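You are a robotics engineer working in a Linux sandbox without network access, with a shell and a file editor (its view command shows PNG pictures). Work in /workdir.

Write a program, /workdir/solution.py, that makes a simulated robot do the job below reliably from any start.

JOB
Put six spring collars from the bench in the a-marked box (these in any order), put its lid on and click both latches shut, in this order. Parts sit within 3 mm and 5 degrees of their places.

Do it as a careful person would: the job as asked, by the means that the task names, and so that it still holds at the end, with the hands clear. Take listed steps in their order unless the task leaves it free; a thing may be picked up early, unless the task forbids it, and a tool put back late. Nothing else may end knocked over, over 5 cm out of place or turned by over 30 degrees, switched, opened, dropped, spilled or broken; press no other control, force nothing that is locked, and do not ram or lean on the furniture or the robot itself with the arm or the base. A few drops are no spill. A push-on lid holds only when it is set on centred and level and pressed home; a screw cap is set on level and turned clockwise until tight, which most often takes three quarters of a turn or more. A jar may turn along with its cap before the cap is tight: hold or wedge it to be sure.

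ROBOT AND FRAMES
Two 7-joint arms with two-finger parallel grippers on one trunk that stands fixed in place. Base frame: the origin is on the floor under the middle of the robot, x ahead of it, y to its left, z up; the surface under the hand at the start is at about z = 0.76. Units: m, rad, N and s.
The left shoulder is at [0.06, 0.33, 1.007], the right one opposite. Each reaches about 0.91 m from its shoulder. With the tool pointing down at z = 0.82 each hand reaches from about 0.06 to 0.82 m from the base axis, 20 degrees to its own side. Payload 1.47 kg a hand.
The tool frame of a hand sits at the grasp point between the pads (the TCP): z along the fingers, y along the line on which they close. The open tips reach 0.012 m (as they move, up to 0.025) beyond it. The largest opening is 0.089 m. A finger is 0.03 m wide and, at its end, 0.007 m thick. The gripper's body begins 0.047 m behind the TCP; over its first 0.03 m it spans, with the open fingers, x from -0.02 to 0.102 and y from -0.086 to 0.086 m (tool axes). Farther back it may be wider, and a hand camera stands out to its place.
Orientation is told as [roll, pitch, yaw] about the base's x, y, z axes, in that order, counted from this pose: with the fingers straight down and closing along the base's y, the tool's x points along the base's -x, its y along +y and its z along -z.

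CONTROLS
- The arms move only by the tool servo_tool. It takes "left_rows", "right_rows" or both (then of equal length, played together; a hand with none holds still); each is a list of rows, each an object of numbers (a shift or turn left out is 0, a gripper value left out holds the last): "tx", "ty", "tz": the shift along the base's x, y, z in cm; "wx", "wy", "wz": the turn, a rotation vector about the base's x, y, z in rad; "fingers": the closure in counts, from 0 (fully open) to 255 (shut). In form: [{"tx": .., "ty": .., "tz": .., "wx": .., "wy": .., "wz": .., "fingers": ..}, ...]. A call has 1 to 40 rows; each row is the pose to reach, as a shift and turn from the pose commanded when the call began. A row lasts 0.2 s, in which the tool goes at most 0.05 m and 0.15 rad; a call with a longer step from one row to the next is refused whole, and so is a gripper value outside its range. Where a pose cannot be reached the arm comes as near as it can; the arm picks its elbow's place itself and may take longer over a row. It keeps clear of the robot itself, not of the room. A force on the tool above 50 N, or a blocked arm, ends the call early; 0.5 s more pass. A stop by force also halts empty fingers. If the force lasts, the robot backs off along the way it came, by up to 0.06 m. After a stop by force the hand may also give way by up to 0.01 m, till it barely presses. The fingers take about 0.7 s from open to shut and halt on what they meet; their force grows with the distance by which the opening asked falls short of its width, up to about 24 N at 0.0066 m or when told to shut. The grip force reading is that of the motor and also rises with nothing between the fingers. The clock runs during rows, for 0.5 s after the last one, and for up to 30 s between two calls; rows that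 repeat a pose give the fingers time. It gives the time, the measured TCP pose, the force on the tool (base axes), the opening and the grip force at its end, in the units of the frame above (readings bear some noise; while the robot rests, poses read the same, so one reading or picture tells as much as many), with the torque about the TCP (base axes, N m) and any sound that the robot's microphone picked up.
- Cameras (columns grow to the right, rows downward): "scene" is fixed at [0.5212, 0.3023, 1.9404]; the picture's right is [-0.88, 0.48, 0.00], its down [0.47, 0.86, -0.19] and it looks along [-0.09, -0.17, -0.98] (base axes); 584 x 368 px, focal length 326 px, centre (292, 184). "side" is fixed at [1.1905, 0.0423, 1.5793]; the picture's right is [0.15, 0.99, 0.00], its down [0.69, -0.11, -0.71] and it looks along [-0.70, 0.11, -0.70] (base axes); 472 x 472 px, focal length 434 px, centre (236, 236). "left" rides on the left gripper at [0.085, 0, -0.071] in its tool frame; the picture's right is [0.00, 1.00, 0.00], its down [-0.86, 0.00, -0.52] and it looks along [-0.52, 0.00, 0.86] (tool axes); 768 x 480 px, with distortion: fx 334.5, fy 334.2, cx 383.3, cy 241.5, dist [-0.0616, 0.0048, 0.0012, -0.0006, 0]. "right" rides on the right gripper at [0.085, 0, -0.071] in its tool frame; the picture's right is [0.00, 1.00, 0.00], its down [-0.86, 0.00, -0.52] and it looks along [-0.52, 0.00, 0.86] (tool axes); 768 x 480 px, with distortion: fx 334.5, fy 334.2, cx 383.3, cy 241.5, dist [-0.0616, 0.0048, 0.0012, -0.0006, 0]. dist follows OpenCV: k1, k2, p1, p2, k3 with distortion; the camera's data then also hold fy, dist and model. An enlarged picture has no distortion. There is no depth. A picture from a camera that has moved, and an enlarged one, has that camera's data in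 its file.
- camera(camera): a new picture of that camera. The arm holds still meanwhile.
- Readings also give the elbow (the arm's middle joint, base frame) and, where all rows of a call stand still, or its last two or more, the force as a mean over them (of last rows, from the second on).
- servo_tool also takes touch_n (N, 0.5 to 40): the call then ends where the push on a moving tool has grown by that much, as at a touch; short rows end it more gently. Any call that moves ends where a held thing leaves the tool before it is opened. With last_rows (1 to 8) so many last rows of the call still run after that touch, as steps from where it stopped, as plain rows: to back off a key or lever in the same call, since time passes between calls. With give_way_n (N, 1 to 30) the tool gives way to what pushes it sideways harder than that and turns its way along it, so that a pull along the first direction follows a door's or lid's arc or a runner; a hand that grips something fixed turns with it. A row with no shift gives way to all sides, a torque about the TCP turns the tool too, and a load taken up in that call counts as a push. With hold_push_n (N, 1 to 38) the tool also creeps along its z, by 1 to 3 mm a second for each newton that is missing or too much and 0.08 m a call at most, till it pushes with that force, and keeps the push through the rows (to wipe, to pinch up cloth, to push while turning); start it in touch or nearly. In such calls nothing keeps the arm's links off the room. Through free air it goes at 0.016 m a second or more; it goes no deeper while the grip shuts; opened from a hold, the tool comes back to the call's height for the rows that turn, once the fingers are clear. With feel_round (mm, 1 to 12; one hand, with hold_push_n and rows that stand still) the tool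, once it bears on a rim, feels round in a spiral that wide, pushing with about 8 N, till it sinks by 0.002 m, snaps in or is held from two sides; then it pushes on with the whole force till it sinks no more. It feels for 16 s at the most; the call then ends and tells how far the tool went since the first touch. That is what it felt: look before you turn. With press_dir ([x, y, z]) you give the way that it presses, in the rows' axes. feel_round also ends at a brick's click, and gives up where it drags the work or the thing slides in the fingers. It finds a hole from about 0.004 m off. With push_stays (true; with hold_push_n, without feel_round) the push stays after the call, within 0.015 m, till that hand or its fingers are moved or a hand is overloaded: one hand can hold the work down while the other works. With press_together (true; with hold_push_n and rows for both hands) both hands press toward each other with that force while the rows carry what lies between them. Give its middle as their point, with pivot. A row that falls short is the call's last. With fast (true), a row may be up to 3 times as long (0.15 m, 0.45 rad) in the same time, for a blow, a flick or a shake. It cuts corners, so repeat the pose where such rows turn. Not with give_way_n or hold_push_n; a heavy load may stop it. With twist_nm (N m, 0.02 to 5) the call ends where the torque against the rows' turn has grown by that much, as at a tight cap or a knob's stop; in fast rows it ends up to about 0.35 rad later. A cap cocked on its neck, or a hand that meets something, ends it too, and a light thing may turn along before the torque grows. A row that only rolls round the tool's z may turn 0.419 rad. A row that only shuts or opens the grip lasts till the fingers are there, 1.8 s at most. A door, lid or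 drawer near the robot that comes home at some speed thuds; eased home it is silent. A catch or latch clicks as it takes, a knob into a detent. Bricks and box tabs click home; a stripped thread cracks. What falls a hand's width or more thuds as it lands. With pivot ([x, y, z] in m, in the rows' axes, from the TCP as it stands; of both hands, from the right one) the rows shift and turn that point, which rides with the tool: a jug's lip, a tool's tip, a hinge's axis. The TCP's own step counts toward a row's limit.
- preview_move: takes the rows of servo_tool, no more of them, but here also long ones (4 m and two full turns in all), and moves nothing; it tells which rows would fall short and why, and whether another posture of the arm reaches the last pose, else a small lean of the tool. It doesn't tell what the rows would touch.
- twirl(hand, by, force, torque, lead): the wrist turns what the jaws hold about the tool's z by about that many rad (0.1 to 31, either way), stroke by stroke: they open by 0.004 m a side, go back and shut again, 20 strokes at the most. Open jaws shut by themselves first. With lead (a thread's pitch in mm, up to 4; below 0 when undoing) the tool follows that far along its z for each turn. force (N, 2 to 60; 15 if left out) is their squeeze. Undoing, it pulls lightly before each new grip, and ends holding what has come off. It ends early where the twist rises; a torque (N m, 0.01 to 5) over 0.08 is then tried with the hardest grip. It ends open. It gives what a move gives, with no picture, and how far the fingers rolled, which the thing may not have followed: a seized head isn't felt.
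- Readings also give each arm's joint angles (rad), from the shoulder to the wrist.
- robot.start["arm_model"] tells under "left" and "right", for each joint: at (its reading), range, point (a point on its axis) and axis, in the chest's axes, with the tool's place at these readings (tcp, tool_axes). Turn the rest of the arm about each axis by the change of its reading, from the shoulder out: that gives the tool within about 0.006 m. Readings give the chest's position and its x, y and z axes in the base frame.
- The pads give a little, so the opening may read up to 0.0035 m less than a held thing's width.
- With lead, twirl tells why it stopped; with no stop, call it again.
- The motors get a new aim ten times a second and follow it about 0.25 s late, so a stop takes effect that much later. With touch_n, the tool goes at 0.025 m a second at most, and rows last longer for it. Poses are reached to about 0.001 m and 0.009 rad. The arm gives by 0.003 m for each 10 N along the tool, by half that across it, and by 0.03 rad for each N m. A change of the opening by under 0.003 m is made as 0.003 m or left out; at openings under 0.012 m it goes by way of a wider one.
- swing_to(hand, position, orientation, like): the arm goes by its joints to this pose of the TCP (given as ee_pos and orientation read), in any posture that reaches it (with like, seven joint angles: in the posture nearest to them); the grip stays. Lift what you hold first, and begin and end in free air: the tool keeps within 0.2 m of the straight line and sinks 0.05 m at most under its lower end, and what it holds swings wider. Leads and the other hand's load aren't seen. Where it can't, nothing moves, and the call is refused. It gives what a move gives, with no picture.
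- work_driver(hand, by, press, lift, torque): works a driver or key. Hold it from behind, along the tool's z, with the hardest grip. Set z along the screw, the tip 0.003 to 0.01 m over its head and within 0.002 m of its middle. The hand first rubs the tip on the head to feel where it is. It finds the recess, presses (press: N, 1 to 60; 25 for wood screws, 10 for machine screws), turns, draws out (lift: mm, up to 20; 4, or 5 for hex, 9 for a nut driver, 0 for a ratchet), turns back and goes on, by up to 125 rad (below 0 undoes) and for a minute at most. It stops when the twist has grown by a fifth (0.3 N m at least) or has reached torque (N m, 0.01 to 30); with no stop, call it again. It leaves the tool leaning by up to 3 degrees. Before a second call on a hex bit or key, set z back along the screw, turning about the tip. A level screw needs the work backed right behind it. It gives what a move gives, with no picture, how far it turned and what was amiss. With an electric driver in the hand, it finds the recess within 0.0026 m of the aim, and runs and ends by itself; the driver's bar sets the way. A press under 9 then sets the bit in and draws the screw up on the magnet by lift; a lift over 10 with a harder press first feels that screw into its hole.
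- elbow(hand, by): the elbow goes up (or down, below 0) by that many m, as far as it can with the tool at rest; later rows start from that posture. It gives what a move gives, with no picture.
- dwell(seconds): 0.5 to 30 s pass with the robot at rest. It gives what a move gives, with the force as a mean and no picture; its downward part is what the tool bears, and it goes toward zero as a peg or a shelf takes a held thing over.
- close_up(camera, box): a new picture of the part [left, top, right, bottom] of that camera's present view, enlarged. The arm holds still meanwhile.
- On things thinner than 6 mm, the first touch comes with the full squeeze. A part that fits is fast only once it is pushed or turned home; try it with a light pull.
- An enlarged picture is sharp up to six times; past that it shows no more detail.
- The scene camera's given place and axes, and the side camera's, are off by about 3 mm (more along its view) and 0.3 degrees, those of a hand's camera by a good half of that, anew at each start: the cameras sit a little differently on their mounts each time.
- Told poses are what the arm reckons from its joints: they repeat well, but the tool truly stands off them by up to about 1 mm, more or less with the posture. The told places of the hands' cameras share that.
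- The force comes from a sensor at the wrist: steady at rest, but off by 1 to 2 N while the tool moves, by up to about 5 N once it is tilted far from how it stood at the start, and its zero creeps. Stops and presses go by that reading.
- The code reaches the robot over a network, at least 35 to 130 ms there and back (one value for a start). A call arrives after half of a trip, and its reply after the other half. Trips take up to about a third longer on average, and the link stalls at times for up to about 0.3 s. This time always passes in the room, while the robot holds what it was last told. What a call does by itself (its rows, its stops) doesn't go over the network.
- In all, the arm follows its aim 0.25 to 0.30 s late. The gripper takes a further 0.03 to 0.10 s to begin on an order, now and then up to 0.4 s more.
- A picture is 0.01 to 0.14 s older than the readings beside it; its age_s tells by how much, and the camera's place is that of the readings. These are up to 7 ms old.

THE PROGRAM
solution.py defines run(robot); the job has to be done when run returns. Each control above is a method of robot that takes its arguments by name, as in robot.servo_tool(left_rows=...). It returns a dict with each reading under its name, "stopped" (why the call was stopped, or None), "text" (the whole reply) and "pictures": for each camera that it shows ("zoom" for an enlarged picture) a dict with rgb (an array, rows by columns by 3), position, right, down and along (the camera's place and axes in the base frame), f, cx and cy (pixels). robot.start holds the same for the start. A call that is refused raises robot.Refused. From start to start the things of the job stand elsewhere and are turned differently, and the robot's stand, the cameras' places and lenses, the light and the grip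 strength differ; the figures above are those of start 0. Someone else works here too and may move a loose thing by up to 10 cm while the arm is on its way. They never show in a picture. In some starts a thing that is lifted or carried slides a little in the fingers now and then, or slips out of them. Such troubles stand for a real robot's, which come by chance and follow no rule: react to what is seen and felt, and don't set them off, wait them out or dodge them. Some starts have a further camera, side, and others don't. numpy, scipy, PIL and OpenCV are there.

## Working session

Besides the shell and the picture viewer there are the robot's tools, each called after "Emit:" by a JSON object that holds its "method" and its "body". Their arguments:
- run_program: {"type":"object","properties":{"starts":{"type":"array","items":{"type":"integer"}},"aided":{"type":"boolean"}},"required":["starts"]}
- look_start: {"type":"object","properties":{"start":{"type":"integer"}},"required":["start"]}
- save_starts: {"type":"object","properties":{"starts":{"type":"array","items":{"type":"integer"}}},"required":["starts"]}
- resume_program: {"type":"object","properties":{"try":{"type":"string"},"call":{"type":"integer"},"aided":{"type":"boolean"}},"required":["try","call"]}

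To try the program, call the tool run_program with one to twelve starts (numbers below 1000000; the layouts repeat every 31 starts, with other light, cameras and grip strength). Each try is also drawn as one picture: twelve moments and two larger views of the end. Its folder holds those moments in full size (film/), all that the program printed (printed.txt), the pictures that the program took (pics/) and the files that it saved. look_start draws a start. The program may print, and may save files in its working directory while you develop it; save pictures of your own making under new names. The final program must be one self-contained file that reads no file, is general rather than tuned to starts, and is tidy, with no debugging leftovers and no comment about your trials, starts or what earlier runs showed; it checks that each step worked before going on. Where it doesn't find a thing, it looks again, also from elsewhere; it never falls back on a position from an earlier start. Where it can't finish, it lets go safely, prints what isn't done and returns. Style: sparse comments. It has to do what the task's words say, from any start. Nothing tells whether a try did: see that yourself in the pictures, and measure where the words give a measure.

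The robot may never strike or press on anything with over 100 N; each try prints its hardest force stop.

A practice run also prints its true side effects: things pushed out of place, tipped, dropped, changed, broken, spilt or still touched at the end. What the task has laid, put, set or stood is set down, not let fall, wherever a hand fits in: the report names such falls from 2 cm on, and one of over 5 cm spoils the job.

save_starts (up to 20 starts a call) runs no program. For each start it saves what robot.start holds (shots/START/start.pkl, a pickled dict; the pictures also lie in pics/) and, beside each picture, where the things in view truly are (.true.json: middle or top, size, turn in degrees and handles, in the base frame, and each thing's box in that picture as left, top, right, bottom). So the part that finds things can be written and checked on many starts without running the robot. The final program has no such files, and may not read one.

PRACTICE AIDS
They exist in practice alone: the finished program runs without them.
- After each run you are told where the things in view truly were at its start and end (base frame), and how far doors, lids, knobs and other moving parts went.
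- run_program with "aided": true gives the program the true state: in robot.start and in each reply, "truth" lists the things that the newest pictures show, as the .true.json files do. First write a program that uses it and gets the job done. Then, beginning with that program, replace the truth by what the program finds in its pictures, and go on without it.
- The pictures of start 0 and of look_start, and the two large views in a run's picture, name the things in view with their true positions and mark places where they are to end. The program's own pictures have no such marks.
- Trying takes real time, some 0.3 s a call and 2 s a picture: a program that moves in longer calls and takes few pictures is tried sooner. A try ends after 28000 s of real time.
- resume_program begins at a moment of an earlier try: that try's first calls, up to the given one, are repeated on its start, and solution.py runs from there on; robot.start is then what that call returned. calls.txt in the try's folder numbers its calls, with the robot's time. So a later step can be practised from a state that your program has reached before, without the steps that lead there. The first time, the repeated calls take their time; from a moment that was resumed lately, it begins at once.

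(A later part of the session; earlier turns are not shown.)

Emit:
{"method": "run_program", "body": {"starts": [155,176]}}

```text
start 155: the program ran to its end; ended at 515 s after 326 calls; force stops 0; side effects: none; picture: runs/061_start155/film.png
truly, at the start (base frame, m): spring collar middle [0.412, -0.054, 0.771], turned -7.0 degrees; A-marked box top [0.504, 0.268, 0.763], turned -149.0 degrees; spring collar middle [0.557, -0.04, 0.771], turned 0.0 degrees; spring collar middle [0.41, 0.04, 0.771], turned 0.0 degrees; spring collar middle [0.613, -0.191, 0.771], turned -7.0 degrees; spring collar middle [0.69, 0.028, 0.771], turned -92.0 degrees; spring collar middle [0.441, -0.172, 0.771], turned -12.0 degrees; A-marked box middle [0.504, 0.268, 0.848], turned -149.0 degrees; A-marked box lid middle [0.511, 0.579, 0.768], turned -166.0 degrees; A-marked box rear latch middle [0.384, 0.195, 0.911], turned to 165.0 degrees (shut 0.0, open 165.0); grey latch tongue middle [0.376, 0.19, 0.904], turned to 0.0 degrees (shut 0.0, open 20.0); collar grip middle [0.391, -0.066, 0.775], turned to -0.0 degrees (shut 0.0, open 40.0); collar grip middle [0.419, -0.181, 0.775], turned to -0.0 degrees (shut 0.0, open 40.0); collar grip middle [0.39, 0.026, 0.775], turned to -0.0 degrees (shut 0.0, open 40.0); collar grip middle [0.538, -0.054, 0.775], turned to -0.0 degrees (shut 0.0, open 40.0); collar grip middle [0.592, -0.202, 0.775], turned to -0.0 degrees (shut 0.0, open 40.0)
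truly, at the end (base frame, m): spring collar middle [0.475, 0.235, 0.774], turned 34.0 degrees; spring collar middle [0.476, 0.236, 0.795], turned 32.0 degrees; spring collar middle [0.485, 0.242, 0.815], turned 30.0 degrees; spring collar middle [0.536, 0.298, 0.816], turned -141.0 degrees; A-marked box middle [0.505, 0.268, 0.848], turned -149.0 degrees; A-marked box lid middle [0.506, 0.267, 0.933], turned -149.0 degrees; grey strap end middle [0.471, 0.246, 0.937], turned to 0.0 degrees (shut 0.0, open 33.0); A-marked box lid handle middle [0.506, 0.267, 0.937], slid to -0.0 (shut 0.0, open 0.022); grey strap end middle [0.541, 0.288, 0.937], turned to 0.0 degrees (shut 0.0, open 33.0); grey latch tongue middle [0.393, 0.2, 0.943], turned to -0.0 degrees (shut 0.0, open 20.0); A-marked box rear latch middle [0.387, 0.196, 0.933], turned to -0.0 degrees (shut 0.0, open 165.0); grey latch tongue middle [0.618, 0.336, 0.943], turned to -0.0 degrees (shut 0.0, open 20.0); A-marked box front latch middle [0.624, 0.34, 0.933], turned to -0.0 degrees (shut 0.0, open 165.0)
truly, parts that move: A-marked box rear latch turns from 0 (shut) to 165 (open) degrees: 165 at the start, -0 to 165 on the way, -0 at the end; grey latch tongue turns from 0 (shut) to 20 (open) degrees: 0 at the start, 0 to 1.6 on the way, -0 at the end; collar grip turns from 0 (shut) to 40 (open) degrees: -0 at the start, -0 to -0 on the way, -0 at the end; collar grip turns from 0 (shut) to 40 (open) degrees: -0 at the start, -0 to -0 on the way, -0 at the end; collar grip turns from 0 (shut) to 40 (open) degrees: -0 at the start, -0 to -0 on the way, -0 at the end; collar grip turns from 0 (shut) to 40 (open) degrees: -0 at the start, -0 to -0 on the way, -0 at the end; collar grip turns from 0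 (shut) to 40 (open) degrees: -0 at the start, -0 to -0 on the way, -0 at the end; grey latch tongue turns from 0 (shut) to 20 (open) degrees: 0 at the start, 0 to 0 on the way, 0 at the end
the lid slipped from the fingers; trying again
Done.

start 176: the program ran to its end; ended at 526 s after 304 calls; force stops 0; side effects: none; picture: runs/061_start176/film.png
truly, at the start (base frame, m): spring collar middle [0.358, -0.157, 0.771], turned 5.0 degrees; A-marked box top [0.494, 0.109, 0.763], turned -153.0 degrees; spring collar middle [0.659, -0.21, 0.771], turned -104.0 degrees; spring collar middle [0.351, -0.386, 0.771], turned -11.0 degrees; spring collar middle [0.372, -0.267, 0.771], turned -6.0 degrees; spring collar middle [0.522, -0.229, 0.771], turned -1.0 degrees; spring collar middle [0.595, -0.371, 0.771], turned -15.0 degrees; A-marked box middle [0.494, 0.109, 0.848], turned -153.0 degrees; A-marked box lid middle [0.492, 0.418, 0.768], turned 178.0 degrees; A-marked box rear latch middle [0.369, 0.045, 0.911], turned to 165.0 degrees (shut 0.0, open 165.0); grey latch tongue middle [0.36, 0.04, 0.904], turned to 0.0 degrees (shut 0.0, open 20.0); collar grip middle [0.351, -0.278, 0.775], turned to -0.0 degrees (shut 0.0, open 40.0); A-marked box front latch middle [0.619, 0.173, 0.911], turned to 165.0 degrees (shut 0.0, open 165.0); collar grip middle [0.34, -0.172, 0.775], turned to -0.0 degrees (shut 0.0, open 40.0); grey latch tongue middle [0.628, 0.177, 0.904], turned to 0.0 degrees (shut 0.0, open 20.0); collar grip middle [0.502, -0.242, 0.775], turned to -0.0 degrees (shut 0.0, open 40.0)
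truly, at the end (base frame, m): A-marked box middle [0.496, 0.109, 0.848], turned -152.0 degrees; A-marked box lid middle [0.497, 0.108, 0.933], turned -152.0 degrees; red gym shorts middle [0.402, 0.666, 0.79], its own corners (two of the hem, then the upper outer ends) [[0.358, 0.554, 0.785], [0.331, 0.668, 0.761], [0.478, 0.702, 0.762], [0.378, 0.532, 0.767]], the middle of its top edge [0.525, 0.631, 0.776], 19% lying open
truly, parts that move: A-marked box rear latch turns from 0 (shut) to 165 (open) degrees: 165 at the start, -0 to 165 on the way, -0 at the end; grey latch tongue turns from 0 (shut) to 20 (open) degrees: 0 at the start, 0 to 0 on the way, 0 at the end; collar grip turns from 0 (shut) to 40 (open) degrees: -0 at the start, -0 to -0 on the way, -0 at the end; A-marked box front latch turns from 0 (shut) to 165 (open) degrees: 165 at the start, -0 to 165 on the way, -0 at the end; collar grip turns from 0 (shut) to 40 (open) degrees: -0 at the start, -0 to -0 on the way, -0 at the end; grey latch tongue turns from 0 (shut) to 20 (open) degrees: 0 at the start, 0 to 0 on the way, 0 at the end; collar grip turns from 0 (shut) to 40 (open) degrees: -0 at the start, -0 to -0 on the way, -0 at the end; collar grip turns from 0 (shut) to 40 (open) degrees: -0 at the start, -0 to -0 on the way, -0 at the end
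the lid slipped from the fingers; trying again
Done.
```

```bash
cd /workdir; cmp solution.py /tmp/solution_061.py && echo same; grep -c "_Spy" solution.py; ls runs | sed 's/.*start//' | sort -n | uniq | tr '\n' ' '
```

```text
same
0
0 1 2 3 4 5 6 7 8 9 10 11 12 13 15 16 22 23 24 25 26 27 28 29 30 33 34 37 39 45 48 49 50 51 52 64 126 127 128 130 132 134 138 140 141 144 149 154 155 156 160 162 164 166 167 168 170 173 174 176 
```

Emit:
{"method": "run_program", "body": {"starts": [186,189,193,197,204,208,209,210,212,213,214,215]}}

```text
start 186: the program ran to its end; ended at 463 s after 277 calls; force stops 0; side effects: none; picture: runs/062_start186/film.png
truly, at the start (base frame, m): spring collar middle [0.412, -0.054, 0.771], turned -7.0 degrees; A-marked box top [0.504, 0.268, 0.763], turned -149.0 degrees; spring collar middle [0.557, -0.04, 0.771], turned 0.0 degrees; spring collar middle [0.41, 0.04, 0.771], turned 0.0 degrees; spring collar middle [0.613, -0.191, 0.771], turned -7.0 degrees; spring collar middle [0.69, 0.028, 0.771], turned -92.0 degrees; spring collar middle [0.441, -0.172, 0.771], turned -12.0 degrees; A-marked box middle [0.504, 0.268, 0.848], turned -149.0 degrees; A-marked box lid middle [0.511, 0.579, 0.768], turned -166.0 degrees; A-marked box rear latch middle [0.384, 0.195, 0.911], turned to 165.0 degrees (shut 0.0, open 165.0); grey latch tongue middle [0.376, 0.19, 0.904], turned to 0.0 degrees (shut 0.0, open 20.0); collar grip middle [0.391, -0.066, 0.775], turned to -0.0 degrees (shut 0.0, open 40.0); collar grip middle [0.39, 0.026, 0.775], turned to -0.0 degrees (shut 0.0, open 40.0); collar grip middle [0.419, -0.182, 0.775], turned to -0.0 degrees (shut 0.0, open 40.0); A-marked box front latch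 middle [0.625, 0.34, 0.911], turned to 165.0 degrees (shut 0.0, open 165.0); collar grip middle [0.538, -0.054, 0.775], turned to -0.0 degrees (shut 0.0, open 40.0)
truly, at the end (base frame, m): A-marked box middle [0.505, 0.268, 0.848], turned -148.0 degrees; A-marked box lid middle [0.506, 0.267, 0.933], turned -148.0 degrees; grey strap end middle [0.471, 0.246, 0.937], turned to 0.0 degrees (shut 0.0, open 33.0); A-marked box lid handle middle [0.506, 0.267, 0.937], slid to -0.0 (shut 0.0, open 0.022); grey strap end middle [0.541, 0.288, 0.937], turned to 0.0 degrees (shut 0.0, open 33.0); grey latch tongue middle [0.393, 0.199, 0.943], turned to -0.0 degrees (shut 0.0, open 20.0); A-marked box rear latch middle [0.387, 0.195, 0.933], turned to -0.0 degrees (shut 0.0, open 165.0); grey latch tongue middle [0.617, 0.337, 0.943], turned to -0.0 degrees (shut 0.0, open 20.0); A-marked box front latch middle [0.624, 0.34, 0.933], turned to -0.0 degrees (shut 0.0, open 165.0)
truly, parts that move: A-marked box rear latch turns from 0 (shut) to 165 (open) degrees: 165 at the start, -0 to 165 on the way, -0 at the end; grey latch tongue turns from 0 (shut) to 20 (open) degrees: 0 at the start, 0 to 0 on the way, 0 at the end; collar grip turns from 0 (shut) to 40 (open) degrees: -0 at the start, -0 to -0 on the way, -0 at the end; collar grip turns from 0 (shut) to 40 (open) degrees: -0 at the start, -0 to -0 on the way, -0 at the end; collar grip turns from 0 (shut) to 40 (open) degrees: -0 at the start, -0 to -0 on the way, -0 at the end; A-marked box front latch turns from 0 (shut) to 165 (open) degrees: 165 at the start, -0 to 165 on the way, -0 at the end; collar grip turns from 0 (shut) to 40 (open) degrees: -0 at the start, -0 to -0 on the way, -0 at the end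; grey latch tongue turns from 0 (shut) to 20 (open) degrees: 0 at the start, 0 to 0 on the way, 0 at the end
Done.

start 189: the program ran to its end; ended at 448 s after 268 calls; force stops 0; side effects: none; picture: runs/062_start189/film.png
truly, at the start (base frame, m): spring collar middle [0.423, -0.336, 0.771], turned 15.0 degrees; A-marked box top [0.508, 0.16, 0.763], turned 73.0 degrees; spring collar middle [0.554, -0.187, 0.771], turned 3.0 degrees; spring collar middle [0.388, -0.215, 0.771], turned -5.0 degrees; spring collar middle [0.7, -0.149, 0.771], turned -99.0 degrees; spring collar middle [0.403, -0.111, 0.771], turned -1.0 degrees; spring collar middle [0.651, -0.339, 0.771], turned -16.0 degrees; A-marked box middle [0.508, 0.16, 0.848], turned 73.0 degrees; A-marked box lid middle [0.536, 0.467, 0.768], turned -3.0 degrees; A-marked box front latch middle [0.466, 0.026, 0.911], turned to 165.0 degrees (shut 0.0, open 165.0); grey latch tongue middle [0.463, 0.017, 0.904], turned to 0.0 degrees (shut 0.0, open 20.0); grey latch tongue middle [0.552, 0.304, 0.904], turned to 0.0 degrees (shut 0.0, open 20.0); collar grip middle [0.383, -0.125, 0.775], turned to -0.0 degrees (shut 0.0, open 40.0); collar grip middle [0.367, -0.227, 0.775], turned to -0.0 degrees (shut 0.0, open 40.0); collar grip middle [0.536, -0.202, 0.775], turned to -0.0 degrees (shut 0.0, open 40.0); collar grip middle [0.408, -0.355, 0.775], turned to -0.0 degrees (shut 0.0, open 40.0)
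truly, at the end (base frame, m): spring collar middle [0.506, 0.115, 0.815], turned 72.0 degrees; spring collar middle [0.513, 0.201, 0.795], turned -104.0 degrees; spring collar middle [0.513, 0.208, 0.815], turned -103.0 degrees; A-marked box middle [0.507, 0.159, 0.848], turned 73.0 degrees; A-marked box lid middle [0.508, 0.159, 0.933], turned 73.0 degrees; red gym shorts middle [0.452, 0.716, 0.79], its own corners (two of the hem, then the upper outer ends) [[0.408, 0.603, 0.785], [0.381, 0.718, 0.761], [0.528, 0.752, 0.762], [0.428, 0.582, 0.767]], the middle of its top edge [0.575, 0.681, 0.776], 19% lying open; grey latch tongue middle [0.546, 0.285, 0.943], turned to -0.0 degrees (shut 0.0, open 20.0); A-marked box rear latch middle [0.548, 0.292, 0.933], turned to -0.0 degrees (shut 0.0, open 165.0)
truly, parts that move: A-marked box front latch turns from 0 (shut) to 165 (open) degrees: 165 at the start, -0 to 165 on the way, -0 at the end; grey latch tongue turns from 0 (shut) to 20 (open) degrees: 0 at the start, 0 to 0 on the way, 0 at the end; grey latch tongue turns from 0 (shut) to 20 (open) degrees: 0 at the start, 0 to 0 on the way, 0 at the end; collar grip turns from 0 (shut) to 40 (open) degrees: -0 at the start, -0 to -0 on the way, -0 at the end; collar grip turns from 0 (shut) to 40 (open) degrees: -0 at the start, -0 to -0 on the way, -0 at the end; collar grip turns from 0 (shut) to 40 (open) degrees: -0 at the start, -0 to -0 on the way, -0 at the end; collar grip turns from 0 (shut) to 40 (open) degrees: -0 at the start, -0 to -0 on the way, -0 at the end; grey strap end turns from 0 (shut) to 33 (open) degrees: -0 at the start, -0 to -0 on the way, -0 at the end
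Done.

start 193: the program ran to its end; ended at 457 s after 274 calls; force stops 0; side effects: none; picture: runs/062_start193/film.png
truly, at the start (base frame, m): spring collar middle [0.58, -0.234, 0.771], turned -7.0 degrees; A-marked box top [0.49, 0.227, 0.763], turned 55.0 degrees; spring collar middle [0.664, -0.04, 0.771], turned -109.0 degrees; spring collar middle [0.377, -0.1, 0.771], turned -2.0 degrees; spring collar middle [0.52, -0.1, 0.771], turned 0.0 degrees; spring collar middle [0.389, -0.234, 0.771], turned 25.0 degrees; spring collar middle [0.36, -0.01, 0.771], turned 0.0 degrees; A-marked box middle [0.49, 0.227, 0.848], turned 55.0 degrees; A-marked box lid middle [0.441, 0.54, 0.768], turned -9.0 degrees; A-marked box front latch middle [0.41, 0.111, 0.911], turned to 165.0 degrees (shut 0.0, open 165.0); grey latch tongue middle [0.404, 0.103, 0.904], turned to 0.0 degrees (shut 0.0, open 20.0); A-marked box rear latch middle [0.57, 0.342, 0.911], turned to 165.0 degrees (shut 0.0, open 165.0); grey latch tongue middle [0.576, 0.35, 0.904], turned to 0.0 degrees (shut 0.0, open 20.0); collar grip middle [0.357, -0.114, 0.775], turned to -0.0 degrees (shut 0.0, open 40.0); collar grip middle [0.34, -0.024, 0.775], turned to -0.0 degrees (shut 0.0, open 40.0); collar grip middle [0.5, -0.114, 0.775], turned to -0.0 degrees (shut 0.0, open 40.0)
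truly, at the end (base frame, m): spring collar middle [0.474, 0.184, 0.774], turned 60.0 degrees; spring collar middle [0.506, 0.266, 0.774], turned -123.0 degrees; spring collar middle [0.474, 0.183, 0.795], turned 58.0 degrees; spring collar middle [0.507, 0.266, 0.795], turned -121.0 degrees; spring collar middle [0.474, 0.18, 0.816], turned 57.0 degrees; spring collar middle [0.505, 0.266, 0.816], turned -124.0 degrees; A-marked box middle [0.49, 0.227, 0.848], turned 55.0 degrees; A-marked box lid middle [0.491, 0.226, 0.933], turned 55.0 degrees; grey latch tongue middle [0.565, 0.335, 0.943], turned to -0.0 degrees (shut 0.0, open 20.0); A-marked box rear latch middle [0.569, 0.341, 0.933], turned to -0.0 degrees (shut 0.0, open 165.0); grey strap end middle [0.514, 0.259, 0.937], turned to 0.0 degrees (shut 0.0, open 33.0); A-marked box lid handle middle [0.491, 0.226, 0.937], slid to -0.0 (shut 0.0, open 0.022)
truly, parts that move: A-marked box front latch turns from 0 (shut) to 165 (open) degrees: 165 at the start, -0 to 165 on the way, -0 at the end; grey latch tongue turns from 0 (shut) to 20 (open) degrees: 0 at the start, 0 to 0 on the way, 0 at the end; A-marked box rear latch turns from 0 (shut) to 165 (open) degrees: 165 at the start, -0 to 165 on the way, -0 at the end; grey latch tongue turns from 0 (shut) to 20 (open) degrees: 0 at the start, 0 to 0 on the way, 0 at the end; collar grip turns from 0 (shut) to 40 (open) degrees: -0 at the start, -0 to -0 on the way, -0 at the end; collar grip turns from 0 (shut) to 40 (open) degrees: -0 at the start, -0 to -0 on the way, -0 at the end; collar grip turns from 0 (shut) to 40 (open) degrees: -0 at the start, -0 to -0 on the way, -0 at the end; A-marked box lid handle slides from 0 (shut) to 22 (open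) mm: -0 at the start, -0 to 8.4 on the way, -0 at the end
Done.

start 197: the program ran to its end; ended at 489 s after 283 calls; force stops 0; side effects: none; picture: runs/062_start197/film.png
truly, at the start (base frame, m): spring collar middle [0.641, -0.213, 0.771], turned -2.0 degrees; spring collar middle [0.403, 0.0, 0.771], turned 9.0 degrees; spring collar middle [0.714, -0.053, 0.771], turned -105.0 degrees; spring collar middle [0.571, -0.06, 0.771], turned -3.0 degrees; spring collar middle [0.41, -0.126, 0.771], turned -8.0 degrees; spring collar middle [0.428, -0.244, 0.771], turned 0.0 degrees; A-marked box middle [0.525, 0.23, 0.848], turned 107.0 degrees; A-marked box lid middle [0.493, 0.568, 0.768], turned 179.0 degrees; A-marked box front latch middle [0.567, 0.096, 0.911], turned to 165.0 degrees (shut 0.0, open 165.0); collar grip middle [0.389, -0.137, 0.775], turned to -0.0 degrees (shut 0.0, open 40.0); grey latch tongue middle [0.57, 0.087, 0.904], turned to 0.0 degrees (shut 0.0, open 20.0); collar grip middle [0.386, -0.017, 0.775], turned to -0.0 degrees (shut 0.0, open 40.0); grey latch tongue middle [0.48, 0.374, 0.904], turned to 0.0 degrees (shut 0.0, open 20.0); collar grip middle [0.408, -0.258, 0.775], turned to -0.0 degrees (shut 0.0, open 40.0); collar grip middle [0.551, -0.073, 0.775], turned to -0.0 degrees (shut 0.0, open 40.0); collar grip middle [0.621, -0.226, 0.775], turned to -0.0 degrees (shut 0.0, open 40.0)
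truly, at the end (base frame, m): spring collar middle [0.505, 0.264, 0.774], turned -73.0 degrees; spring collar middle [0.504, 0.264, 0.795], turned -72.0 degrees; spring collar middle [0.502, 0.267, 0.816], turned -72.0 degrees; A-marked box middle [0.526, 0.228, 0.848], turned 107.0 degrees; A-marked box lid middle [0.527, 0.229, 0.933], turned 107.0 degrees; grey latch tongue middle [0.488, 0.354, 0.943], turned to -0.0 degrees (shut 0.0, open 20.0); A-marked box rear latch middle [0.486, 0.361, 0.933], turned to -0.0 degrees (shut 0.0, open 165.0); grey strap end middle [0.516, 0.267, 0.937], turned to 0.0 degrees (shut 0.0, open 33.0)
truly, parts that move: A-marked box front latch turns from 0 (shut) to 165 (open) degrees: 165 at the start, -0 to 165 on the way, -0 at the end; collar grip turns from 0 (shut) to 40 (open) degrees: -0 at the start, -0 to -0 on the way, -0 at the end; grey latch tongue turns from 0 (shut) to 20 (open) degrees: 0 at the start, 0 to 0 on the way, 0 at the end; collar grip turns from 0 (shut) to 40 (open) degrees: -0 at the start, -0 to -0 on the way, -0 at the end; grey latch tongue turns from 0 (shut) to 20 (open) degrees: 0 at the start, 0 to 0 on the way, 0 at the end; collar grip turns from 0 (shut) to 40 (open) degrees: -0 at the start, -0 to -0 on the way, -0 at the end; collar grip turns from 0 (shut) to 40 (open) degrees: -0 at the start, -0 to -0 on the way, -0 at the end; collar grip turns from 0 (shut) to 40 (open) degrees: -0 at the start, -0 to -0 on the way, -0 at the end
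Done.

start 204: the program ran to its end; ended at 669 s after 505 calls; force stops 0; side effects: none; picture: runs/062_start204/film.png
truly, at the start (base frame, m): spring collar middle [0.755, -0.065, 0.771], turned -80.0 degrees; A-marked box top [0.656, 0.26, 0.763], turned -58.0 degrees; spring collar middle [0.702, -0.228, 0.771], turned -14.0 degrees; spring collar middle [0.434, -0.248, 0.771], turned -5.0 degrees; spring collar middle [0.616, -0.112, 0.771], turned -5.0 degrees; spring collar middle [0.445, -0.008, 0.771], turned 14.0 degrees; spring collar middle [0.438, -0.123, 0.771], turned -5.0 degrees; A-marked box middle [0.656, 0.26, 0.848], turned -58.0 degrees; A-marked box lid middle [0.506, 0.55, 0.768], turned 0.0 degrees; A-marked box front latch middle [0.582, 0.38, 0.911], turned to 165.0 degrees (shut 0.0, open 165.0); grey latch tongue middle [0.577, 0.388, 0.904], turned to 0.0 degrees (shut 0.0, open 20.0); collar grip middle [0.418, -0.136, 0.775], turned to -0.0 degrees (shut 0.0, open 40.0); collar grip middle [0.43, -0.026, 0.775], turned to -0.0 degrees (shut 0.0, open 40.0); collar grip middle [0.413, -0.26, 0.775], turned to -0.0 degrees (shut 0.0, open 40.0); collar grip middle [0.595, -0.124, 0.775], turned to -0.0 degrees (shut 0.0, open 40.0); A-marked box rear latch middle [0.73, 0.141, 0.911], turned to 165.0 degrees (shut 0.0, open 165.0)
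truly, at the end (base frame, m): A-marked box middle [0.666, 0.252, 0.848], turned -58.0 degrees; A-marked box lid middle [0.665, 0.253, 0.933], turned -57.0 degrees; A-marked box front latch middle [0.591, 0.369, 0.933], turned to 0.0 degrees (shut 0.0, open 165.0); grey latch tongue middle [0.595, 0.362, 0.943], turned to -0.0 degrees (shut 0.0, open 20.0)
truly, parts that move: A-marked box front latch turns from 0 (shut) to 165 (open) degrees: 165 at the start, -0 to 165 on the way, 0 at the end; grey latch tongue turns from 0 (shut) to 20 (open) degrees: 0 at the start, 0 to 2.5 on the way, -0 at the end; collar grip turns from 0 (shut) to 40 (open) degrees: -0 at the start, -0 to -0 on the way, -0 at the end; collar grip turns from 0 (shut) to 40 (open) degrees: -0 at the start, -0 to -0 on the way, -0 at the end; collar grip turns from 0 (shut) to 40 (open) degrees: -0 at the start, -0 to -0 on the way, -0 at the end; collar grip turns from 0 (shut) to 40 (open) degrees: -0 at the start, -0 to -0 on the way, -0 at the end; A-marked box rear latch turns from 0 (shut) to 165 (open) degrees: 165 at the start, 13.9 to 165 on the way, 14.7 at the end; collar grip turns from 0 (shut) to 40 (open) degrees: -0 at the start, -0 to -0 on the way, -0 at the end
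the lid slipped from the fingers; trying again
the lid was not found; trying again
the lid was not found; trying again
the lid was not found; trying again
the lid was not found; trying again
Not done: 1 of the latches did not click shut.

start 208: the program ran to its end; ended at 425 s after 242 calls; force stops 0; side effects: none; picture: runs/062_start208/film.png
truly, at the start (base frame, m): spring collar middle [0.667, -0.123, 0.771], turned -94.0 degrees; A-marked box top [0.437, 0.163, 0.763], turned -65.0 degrees; spring collar middle [0.348, -0.292, 0.771], turned 11.0 degrees; spring collar middle [0.354, -0.174, 0.771], turned -9.0 degrees; spring collar middle [0.362, -0.065, 0.771], turned -3.0 degrees; spring collar middle [0.507, -0.083, 0.771], turned -2.0 degrees; spring collar middle [0.613, -0.288, 0.771], turned -22.0 degrees; A-marked box middle [0.437, 0.163, 0.848], turned -65.0 degrees; A-marked box lid middle [0.436, 0.496, 0.768], turned 6.0 degrees; A-marked box rear latch middle [0.496, 0.036, 0.911], turned to 165.0 degrees (shut 0.0, open 165.0); A-marked box front latch middle [0.378, 0.29, 0.911], turned to 165.0 degrees (shut 0.0, open 165.0); grey latch tongue middle [0.501, 0.027, 0.904], turned to 0.0 degrees (shut 0.0, open 20.0); grey latch tongue middle [0.373, 0.299, 0.904], turned to 0.0 degrees (shut 0.0, open 20.0); collar grip middle [0.332, -0.31, 0.775], turned to -0.0 degrees (shut 0.0, open 40.0); collar grip middle [0.59, -0.294, 0.775], turned to -0.0 degrees (shut 0.0, open 40.0); collar grip middle [0.332, -0.185, 0.775], turned to -0.0 degrees (shut 0.0, open 40.0)
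truly, at the end (base frame, m): A-marked box top [0.438, 0.162, 0.763], turned -66.0 degrees; spring collar middle [0.41, 0.198, 0.774], turned -67.0 degrees; spring collar middle [0.465, 0.126, 0.795], turned 116.0 degrees; spring collar middle [0.411, 0.198, 0.795], turned -59.0 degrees; spring collar middle [0.46, 0.131, 0.816], turned 116.0 degrees; spring collar middle [0.413, 0.193, 0.815], turned -65.0 degrees; A-marked box middle [0.438, 0.162, 0.848], turned -66.0 degrees; A-marked box lid middle [0.439, 0.162, 0.933], turned -66.0 degrees; A-marked box front latch middle [0.381, 0.289, 0.933], turned to -0.0 degrees (shut 0.0, open 165.0); grey latch tongue middle [0.384, 0.282, 0.943], turned to -0.0 degrees (shut 0.0, open 20.0); red gym shorts middle [0.402, 0.766, 0.79], its own corners (two of the hem, then the upper outer ends) [[0.358, 0.654, 0.785], [0.331, 0.768, 0.761], [0.478, 0.802, 0.762], [0.378, 0.632, 0.767]], the middle of its top edge [0.525, 0.732, 0.776], 19% lying open; grey strap end middle [0.422, 0.199, 0.937], turned to 0.0 degrees (shut 0.0, open 33.0)
truly, parts that move: A-marked box rear latch turns from 0 (shut) to 165 (open) degrees: 165 at the start, -0 to 165 on the way, -0 at the end; A-marked box front latch turns from 0 (shut) to 165 (open) degrees: 165 at the start, -0 to 165 on the way, -0 at the end; grey latch tongue turns from 0 (shut) to 20 (open) degrees: 0 at the start, 0 to 0 on the way, 0 at the end; grey latch tongue turns from 0 (shut) to 20 (open) degrees: 0 at the start, 0 to 0 on the way, 0 at the end; collar grip turns from 0 (shut) to 40 (open) degrees: -0 at the start, -0 to -0 on the way, -0 at the end; collar grip turns from 0 (shut) to 40 (open) degrees: -0 at the start, -0 to -0 on the way, -0 at the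 end; collar grip turns from 0 (shut) to 40 (open) degrees: -0 at the start, -0 to -0 on the way, -0 at the end; collar grip turns from 0 (shut) to 40 (open) degrees: -0 at the start, -0 to -0 on the way, -0 at the end
Done.

start 209: the program ran to its end; ended at 521 s after 318 calls; force stops 0; side effects: none; picture: runs/062_start209/film.png
truly, at the start (base frame, m): spring collar middle [0.526, -0.319, 0.771], turned -2.0 degrees; A-marked box top [0.568, 0.123, 0.763], turned -114.0 degrees; spring collar middle [0.758, -0.204, 0.771], turned -88.0 degrees; spring collar middle [0.446, -0.104, 0.771], turned 1.0 degrees; spring collar middle [0.463, -0.218, 0.771], turned -1.0 degrees; spring collar middle [0.62, -0.186, 0.771], turned 0.0 degrees; spring collar middle [0.726, -0.347, 0.771], turned -3.0 degrees; A-marked box middle [0.568, 0.123, 0.848], turned -114.0 degrees; A-marked box lid middle [0.56, 0.455, 0.768], turned 0.0 degrees; A-marked box rear latch middle [0.511, -0.006, 0.911], turned to 165.0 degrees (shut 0.0, open 165.0); grey latch tongue middle [0.507, -0.015, 0.904], turned to 0.0 degrees (shut 0.0, open 20.0); A-marked box front latch middle [0.625, 0.251, 0.911], turned to 165.0 degrees (shut 0.0, open 165.0); grey latch tongue middle [0.629, 0.26, 0.904], turned to 0.0 degrees (shut 0.0, open 20.0); collar grip middle [0.426, -0.118, 0.775], turned to -0.0 degrees (shut 0.0, open 40.0); collar grip middle [0.443, -0.232, 0.775], turned to -0.0 degrees (shut 0.0, open 40.0)
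truly, at the end (base frame, m): spring collar middle [0.56, 0.079, 0.795], turned 72.0 degrees; spring collar middle [0.56, 0.082, 0.816], turned 67.0 degrees; spring collar middle [0.579, 0.167, 0.815], turned -110.0 degrees; A-marked box middle [0.566, 0.114, 0.848], turned -114.0 degrees; A-marked box lid middle [0.567, 0.114, 0.933], turned 66.0 degrees; red gym shorts middle [0.502, 0.716, 0.79], its own corners (two of the hem, then the upper outer ends) [[0.458, 0.604, 0.785], [0.431, 0.718, 0.761], [0.578, 0.752, 0.762], [0.478, 0.582, 0.767]], the middle of its top edge [0.625, 0.682, 0.776], 19% lying open
truly, parts that move: A-marked box rear latch turns from 0 (shut) to 165 (open) degrees: 165 at the start, -0 to 165 on the way, -0 at the end; grey latch tongue turns from 0 (shut) to 20 (open) degrees: 0 at the start, 0 to 0 on the way, 0 at the end; A-marked box front latch turns from 0 (shut) to 165 (open) degrees: 165 at the start, -0 to 165 on the way, -0 at the end; grey latch tongue turns from 0 (shut) to 20 (open) degrees: 0 at the start, 0 to 0 on the way, 0 at the end; collar grip turns from 0 (shut) to 40 (open) degrees: -0 at the start, -0 to -0 on the way, -0 at the end; collar grip turns from 0 (shut) to 40 (open) degrees: -0 at the start, -0 to -0 on the way, -0 at the end; grey strap end turns from 0 (shut) to 33 (open) degrees: -0 at the start, -0 to -0 on the way, -0 at the end; collar grip turns from 0 (shut) to 40 (open) degrees: -0 at the start, -0 to -0 on the way, -0 at the end
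the lid does not lie level on the box; trying again
Done.

start 210: the program ran to its end; ended at 459 s after 281 calls; force stops 0; side effects: none; picture: runs/062_start210/film.png
truly, at the start (base frame, m): spring collar middle [0.41, -0.01, 0.771], turned 0.0 degrees; A-marked box top [0.547, 0.223, 0.763], turned 75.0 degrees; spring collar middle [0.566, -0.109, 0.771], turned -1.0 degrees; spring collar middle [0.442, -0.241, 0.771], turned 6.0 degrees; spring collar middle [0.413, -0.11, 0.771], turned -18.0 degrees; spring collar middle [0.646, -0.25, 0.771], turned -20.0 degrees; spring collar middle [0.718, -0.075, 0.771], turned -91.0 degrees; A-marked box middle [0.547, 0.223, 0.848], turned 75.0 degrees; A-marked box lid middle [0.51, 0.543, 0.768], turned -13.0 degrees; A-marked box front latch middle [0.51, 0.087, 0.911], turned to 165.0 degrees (shut 0.0, open 165.0); grey latch tongue middle [0.508, 0.078, 0.904], turned to 0.0 degrees (shut 0.0, open 20.0); A-marked box rear latch middle [0.584, 0.359, 0.911], turned to 165.0 degrees (shut 0.0, open 165.0); grey latch tongue middle [0.586, 0.368, 0.904], turned to 0.0 degrees (shut 0.0, open 20.0); collar grip middle [0.39, -0.118, 0.775], turned to -0.0 degrees (shut 0.0, open 40.0); collar grip middle [0.39, -0.024, 0.775], turned to -0.0 degrees (shut 0.0, open 40.0); collar grip middle [0.425, -0.257, 0.775], turned to -0.0 degrees (shut 0.0, open 40.0)
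truly, at the end (base frame, m): spring collar middle [0.544, 0.169, 0.795], turned 79.0 degrees; spring collar middle [0.548, 0.267, 0.795], turned -104.0 degrees; spring collar middle [0.542, 0.176, 0.815], turned 76.0 degrees; spring collar middle [0.548, 0.266, 0.816], turned -103.0 degrees; A-marked box middle [0.547, 0.222, 0.848], turned 75.0 degrees; A-marked box lid middle [0.547, 0.222, 0.933], turned 75.0 degrees; grey latch tongue middle [0.58, 0.349, 0.943], turned to 0.2 degrees (shut 0.0, open 20.0); A-marked box rear latch middle [0.582, 0.357, 0.933], turned to -0.0 degrees (shut 0.0, open 165.0); grey strap end middle [0.558, 0.261, 0.937], turned to 0.0 degrees (shut 0.0, open 33.0)
truly, parts that move: A-marked box front latch turns from 0 (shut) to 165 (open) degrees: 165 at the start, -0 to 165 on the way, -0 at the end; grey latch tongue turns from 0 (shut) to 20 (open) degrees: 0 at the start, 0 to 0 on the way, 0 at the end; A-marked box rear latch turns from 0 (shut) to 165 (open) degrees: 165 at the start, -0 to 165 on the way, -0 at the end; grey latch tongue turns from 0 (shut) to 20 (open) degrees: 0 at the start, 0 to 0 on the way, 0 at the end; collar grip turns from 0 (shut) to 40 (open) degrees: -0 at the start, -0 to -0 on the way, -0 at the end; collar grip turns from 0 (shut) to 40 (open) degrees: -0 at the start, -0 to -0 on the way, -0 at the end; collar grip turns from 0 (shut) to 40 (open) degrees: -0 at the start, -0 to -0 on the way, -0 at the end; collar grip turns from 0 (shut) to 40 (open) degrees: -0 at the start, -0 to -0 on the way, -0 at the end
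Done.

start 212: the program ran to its end; ended at 458 s after 253 calls; force stops 0; side effects: none; picture: runs/062_start212/film.png
truly, at the start (base frame, m): spring collar middle [0.567, -0.12, 0.771], turned -12.0 degrees; A-marked box top [0.475, 0.19, 0.763], turned 102.0 degrees; spring collar middle [0.401, -0.165, 0.771], turned 3.0 degrees; spring collar middle [0.407, -0.287, 0.771], turned 11.0 degrees; spring collar middle [0.661, -0.288, 0.771], turned 7.0 degrees; spring collar middle [0.389, -0.054, 0.771], turned 2.0 degrees; spring collar middle [0.697, -0.161, 0.771], turned -93.0 degrees; A-marked box middle [0.475, 0.19, 0.848], turned 102.0 degrees; A-marked box lid middle [0.561, 0.498, 0.768], turned -170.0 degrees; A-marked box front latch middle [0.504, 0.052, 0.911], turned to 165.0 degrees (shut 0.0, open 165.0); grey latch tongue middle [0.506, 0.043, 0.904], turned to 0.0 degrees (shut 0.0, open 20.0); A-marked box rear latch middle [0.446, 0.328, 0.911], turned to 165.0 degrees (shut 0.0, open 165.0); grey latch tongue middle [0.444, 0.337, 0.904], turned to 0.0 degrees (shut 0.0, open 20.0); collar grip middle [0.37, -0.069, 0.775], turned to -0.0 degrees (shut 0.0, open 40.0); collar grip middle [0.382, -0.18, 0.775], turned to -0.0 degrees (shut 0.0, open 40.0); collar grip middle [0.39, -0.305, 0.775], turned to -0.0 degrees (shut 0.0, open 40.0)
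truly, at the end (base frame, m): spring collar middle [0.46, 0.227, 0.795], turned -79.0 degrees; spring collar middle [0.462, 0.227, 0.815], turned -78.0 degrees; A-marked box middle [0.476, 0.189, 0.848], turned 101.0 degrees; A-marked box lid middle [0.477, 0.189, 0.933], turned 101.0 degrees; grey latch tongue middle [0.45, 0.318, 0.943], turned to -0.0 degrees (shut 0.0, open 20.0); A-marked box rear latch middle [0.449, 0.325, 0.933], turned to -0.0 degrees (shut 0.0, open 165.0); grey strap end middle [0.469, 0.229, 0.937], turned to 0.0 degrees (shut 0.0, open 33.0); red gym shorts middle [0.452, 0.766, 0.79], its own corners (two of the hem, then the upper outer ends) [[0.408, 0.653, 0.785], [0.381, 0.768, 0.761], [0.528, 0.802, 0.762], [0.428, 0.632, 0.767]], the middle of its top edge [0.575, 0.731, 0.776], 19% lying open
truly, parts that move: A-marked box front latch turns from 0 (shut) to 165 (open) degrees: 165 at the start, -0 to 165 on the way, -0 at the end; grey latch tongue turns from 0 (shut) to 20 (open) degrees: 0 at the start, 0 to 0 on the way, 0 at the end; A-marked box rear latch turns from 0 (shut) to 165 (open) degrees: 165 at the start, -0 to 165 on the way, -0 at the end; grey latch tongue turns from 0 (shut) to 20 (open) degrees: 0 at the start, 0 to 0 on the way, 0 at the end; collar grip turns from 0 (shut) to 40 (open) degrees: -0 at the start, -0 to 0.3 on the way, 0.3 at the end; collar grip turns from 0 (shut) to 40 (open) degrees: -0 at the start, -0 to -0 on the way, -0 at the end; collar grip turns from 0 (shut) to 40 (open) degrees: -0 at the start, -0 to -0 on the way, -0 at the end; collar grip turns from 0 (shut) to 40 (open) degrees: -0 at the start, -0 to -0 on the way, -0 at the end
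a collar is no longer where it was; trying again
Done.

start 213: the program ran to its end; ended at 443 s after 254 calls; force stops 0; side effects: none; picture: runs/062_start213/film.png
truly, at the start (base frame, m): spring collar middle [0.724, -0.142, 0.771], turned -59.0 degrees; A-marked box top [0.458, 0.138, 0.763], turned -77.0 degrees; spring collar middle [0.41, -0.11, 0.771], turned 0.0 degrees; spring collar middle [0.569, -0.21, 0.771], turned -1.0 degrees; spring collar middle [0.735, -0.334, 0.771], turned -8.0 degrees; spring collar middle [0.408, -0.213, 0.771], turned -3.0 degrees; spring collar middle [0.478, -0.342, 0.771], turned -4.0 degrees; A-marked box middle [0.458, 0.138, 0.848], turned -77.0 degrees; A-marked box lid middle [0.544, 0.449, 0.768], turned 3.0 degrees; A-marked box rear latch middle [0.49, 0.001, 0.911], turned to 165.0 degrees (shut 0.0, open 165.0); A-marked box front latch middle [0.426, 0.275, 0.911], turned to 165.0 degrees (shut 0.0, open 165.0); grey latch tongue middle [0.492, -0.009, 0.904], turned to 0.0 degrees (shut 0.0, open 20.0); grey latch tongue middle [0.424, 0.284, 0.904], turned to 0.0 degrees (shut 0.0, open 20.0); collar grip middle [0.388, -0.226, 0.775], turned to -0.0 degrees (shut 0.0, open 40.0); collar grip middle [0.39, -0.124, 0.775], turned to -0.0 degrees (shut 0.0, open 40.0); collar grip middle [0.549, -0.224, 0.775], turned to -0.0 degrees (shut 0.0, open 40.0)
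truly, at the end (base frame, m): A-marked box middle [0.459, 0.137, 0.848], turned -77.0 degrees; A-marked box lid middle [0.46, 0.138, 0.933], turned -77.0 degrees; A-marked box front latch middle [0.429, 0.273, 0.933], turned to -0.0 degrees (shut 0.0, open 165.0); grey latch tongue middle [0.43, 0.266, 0.943], turned to -0.0 degrees (shut 0.0, open 20.0); red gym shorts middle [0.452, 0.716, 0.79], its own corners (two of the hem, then the upper outer ends) [[0.408, 0.603, 0.785], [0.381, 0.718, 0.761], [0.528, 0.752, 0.762], [0.428, 0.582, 0.767]], the middle of its top edge [0.575, 0.681, 0.776], 19% lying open
truly, parts that move: A-marked box rear latch turns from 0 (shut) to 165 (open) degrees: 165 at the start, -0 to 165 on the way, -0 at the end; A-marked box front latch turns from 0 (shut) to 165 (open) degrees: 165 at the start, -0 to 165 on the way, -0 at the end; grey latch tongue turns from 0 (shut) to 20 (open) degrees: 0 at the start, 0 to 0 on the way, 0 at the end; grey latch tongue turns from 0 (shut) to 20 (open) degrees: 0 at the start, 0 to 0 on the way, 0 at the end; collar grip turns from 0 (shut) to 40 (open) degrees: -0 at the start, -0 to -0 on the way, -0 at the end; collar grip turns from 0 (shut) to 40 (open) degrees: -0 at the start, -0 to -0 on the way, -0 at the end; collar grip turns from 0 (shut) to 40 (open) degrees: -0 at the start, -0 to -0 on the way, -0 at the end; collar grip turns from 0 (shut) to 40 (open) degrees: -0 at the start, -0 to 0.4 on the way, -0 at the end
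Done.

start 214: the program ran to its end; ended at 529 s after 302 calls; force stops 0; side effects: none; picture: runs/062_start214/film.png
truly, at the start (base frame, m): spring collar middle [0.77, -0.169, 0.771], turned -94.0 degrees; A-marked box top [0.599, 0.112, 0.763], turned 133.0 degrees; spring collar middle [0.442, -0.287, 0.771], turned -2.0 degrees; spring collar middle [0.46, -0.16, 0.771], turned 0.0 degrees; spring collar middle [0.721, -0.386, 0.771], turned -30.0 degrees; spring collar middle [0.44, -0.4, 0.771], turned -13.0 degrees; spring collar middle [0.591, -0.256, 0.771], turned -3.0 degrees; A-marked box middle [0.599, 0.112, 0.848], turned 133.0 degrees; A-marked box lid middle [0.553, 0.418, 0.768], turned 3.0 degrees; A-marked box rear latch middle [0.503, 0.215, 0.911], turned to 165.0 degrees (shut 0.0, open 165.0); grey latch tongue middle [0.497, 0.222, 0.904], turned to 0.0 degrees (shut 0.0, open 20.0); collar grip middle [0.44, -0.174, 0.775], turned to -0.0 degrees (shut 0.0, open 40.0); A-marked box front latch middle [0.694, 0.009, 0.911], turned to 165.0 degrees (shut 0.0, open 165.0); collar grip middle [0.422, -0.3, 0.775], turned to -0.0 degrees (shut 0.0, open 40.0); grey latch tongue middle [0.701, 0.002, 0.904], turned to 0.0 degrees (shut 0.0, open 20.0); collar grip middle [0.418, -0.409, 0.775], turned to -0.0 degrees (shut 0.0, open 40.0)
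truly, at the end (base frame, m): spring collar middle [0.635, 0.086, 0.774], turned 134.0 degrees; A-marked box top [0.601, 0.111, 0.763], turned 132.0 degrees; spring collar middle [0.565, 0.135, 0.774], turned -47.0 degrees; spring collar middle [0.637, 0.085, 0.795], turned 133.0 degrees; spring collar middle [0.564, 0.135, 0.795], turned -47.0 degrees; spring collar middle [0.638, 0.082, 0.816], turned 139.0 degrees; spring collar middle [0.564, 0.135, 0.816], turned -47.0 degrees; A-marked box middle [0.601, 0.111, 0.848], turned 132.0 degrees; A-marked box lid middle [0.601, 0.112, 0.933], turned -48.0 degrees; red gym shorts middle [0.502, 0.666, 0.79], its own corners (two of the hem, then the upper outer ends) [[0.458, 0.553, 0.785], [0.431, 0.668, 0.761], [0.578, 0.702, 0.762], [0.478, 0.532, 0.767]], the middle of its top edge [0.625, 0.631, 0.776], 19% lying open
truly, parts that move: A-marked box rear latch turns from 0 (shut) to 165 (open) degrees: 165 at the start, -0 to 165 on the way, -0 at the end; grey latch tongue turns from 0 (shut) to 20 (open) degrees: 0 at the start, 0 to 0 on the way, 0 at the end; collar grip turns from 0 (shut) to 40 (open) degrees: -0 at the start, -0 to -0 on the way, -0 at the end; A-marked box front latch turns from 0 (shut) to 165 (open) degrees: 165 at the start, -0 to 165 on the way, -0 at the end; collar grip turns from 0 (shut) to 40 (open) degrees: -0 at the start, -0 to -0 on the way, -0 at the end; grey latch tongue turns from 0 (shut) to 20 (open) degrees: 0 at the start, 0 to 0 on the way, 0 at the end; collar grip turns from 0 (shut) to 40 (open) degrees: -0 at the start, -0 to 0.3 on the way, 0.3 at the end; grey strap end turns from 0 (shut) to 33 (open) degrees: -0 at the start, -0 to -0 on the way, -0 at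 the end
Done.

start 215: the program ran to its end; ended at 1422 s after 846 calls; force stops 0; side effects: none; picture: runs/062_start215/film.png
truly, at the start (base frame, m): spring collar middle [0.36, -0.16, 0.771], turned 0.0 degrees; A-marked box top [0.456, 0.114, 0.763], turned 137.0 degrees; spring collar middle [0.667, -0.205, 0.771], turned -83.0 degrees; spring collar middle [0.36, -0.254, 0.771], turned -12.0 degrees; spring collar middle [0.521, -0.233, 0.771], turned -5.0 degrees; spring collar middle [0.373, -0.376, 0.771], turned 15.0 degrees; spring collar middle [0.644, -0.38, 0.771], turned 12.0 degrees; A-marked box middle [0.456, 0.114, 0.848], turned 137.0 degrees; A-marked box lid middle [0.437, 0.416, 0.768], turned 1.0 degrees; A-marked box rear latch middle [0.353, 0.21, 0.911], turned to 165.0 degrees (shut 0.0, open 165.0); grey latch tongue middle [0.346, 0.216, 0.904], turned to 0.0 degrees (shut 0.0, open 20.0); A-marked box front latch middle [0.559, 0.018, 0.911], turned to 165.0 degrees (shut 0.0, open 165.0); grey latch tongue middle [0.566, 0.012, 0.904], turned to 0.0 degrees (shut 0.0, open 20.0); collar grip middle [0.34, -0.174, 0.775], turned to -0.0 degrees (shut 0.0, open 40.0); collar grip middle [0.338, -0.263, 0.775], turned to -0.0 degrees (shut 0.0, open 40.0); collar grip middle [0.5, -0.246, 0.775], turned to -0.0 degrees (shut 0.0, open 40.0)
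truly, at the end (base frame, m): spring collar middle [0.491, 0.091, 0.774], turned 138.0 degrees; A-marked box top [0.457, 0.114, 0.763], turned 136.0 degrees; spring collar middle [0.426, 0.133, 0.774], turned -42.0 degrees; spring collar middle [0.495, 0.096, 0.795], turned 135.0 degrees; spring collar middle [0.428, 0.129, 0.795], turned -43.0 degrees; spring collar middle [0.502, 0.091, 0.815], turned 137.0 degrees; spring collar middle [0.424, 0.131, 0.815], turned -43.0 degrees; A-marked box middle [0.457, 0.114, 0.848], turned 136.0 degrees; A-marked box lid middle [0.414, 0.412, 0.768], turned 0.0 degrees; red gym shorts middle [0.402, 0.666, 0.79], its own corners (two of the hem, then the upper outer ends) [[0.358, 0.554, 0.785], [0.331, 0.668, 0.761], [0.478, 0.702, 0.762], [0.378, 0.532, 0.767]], the middle of its top edge [0.525, 0.632, 0.776], 19% lying open; grey latch tongue middle [0.359, 0.208, 0.944], turned to -0.0 degrees (shut 0.0, open 20.0); grey strap end middle [0.374, 0.412, 0.771], turned to 0.0 degrees (shut 0.0, open 33.0); A-marked box rear latch middle [0.355, 0.212, 0.933], turned to 10.9 degrees (shut 0.0, open 165.0); A-marked box lid handle middle [0.414, 0.412, 0.771], slid to -0.0 (shut 0.0, open 0.022); grey strap end middle [0.454, 0.412, 0.771], turned to 0.0 degrees (shut 0.0, open 33.0)
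truly, parts that move: A-marked box rear latch turns from 0 (shut) to 165 (open) degrees: 165 at the start, 9.4 to 165 on the way, 10.9 at the end; grey latch tongue turns from 0 (shut) to 20 (open) degrees: 0 at the start, 0 to 0 on the way, 0 at the end; A-marked box front latch turns from 0 (shut) to 165 (open) degrees: 165 at the start, 164.9 to 165 on the way, 165 at the end; grey latch tongue turns from 0 (shut) to 20 (open) degrees: 0 at the start, 0 to 0 on the way, 0 at the end; collar grip turns from 0 (shut) to 40 (open) degrees: -0 at the start, -0 to -0 on the way, -0 at the end; collar grip turns from 0 (shut) to 40 (open) degrees: -0 at the start, -0 to -0 on the way, -0 at the end; collar grip turns from 0 (shut) to 40 (open) degrees: -0 at the start, -0 to -0 on the way, -0 at the end; collar grip turns from 0 (shut) to 40 (open) degrees: -0 at the start, -0 to -0 on the way, -0 at the end
the lid does not lie level on the box; trying again
the lid did not drop into its seat; trying again
the lid did not drop into its seat; trying again
the lid did not drop into its seat; trying again
the lid did not drop into its seat; trying again
the lid did not drop into its seat; trying again
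the lid did not drop into its seat; trying again
the lid did not drop into its seat; trying again
the lid did not drop into its seat; trying again
the lid did not drop into its seat; trying again
the lid did not drop into its seat; trying again
the lid did not drop into its seat; trying again
the lid did not drop into its seat; trying again
the lid did not drop into its seat; trying again
the lid did not drop into its seat; trying again
the lid did not drop into its seat; trying again
Not done: the lid is not on; 2 of the latches did not click shut.
```

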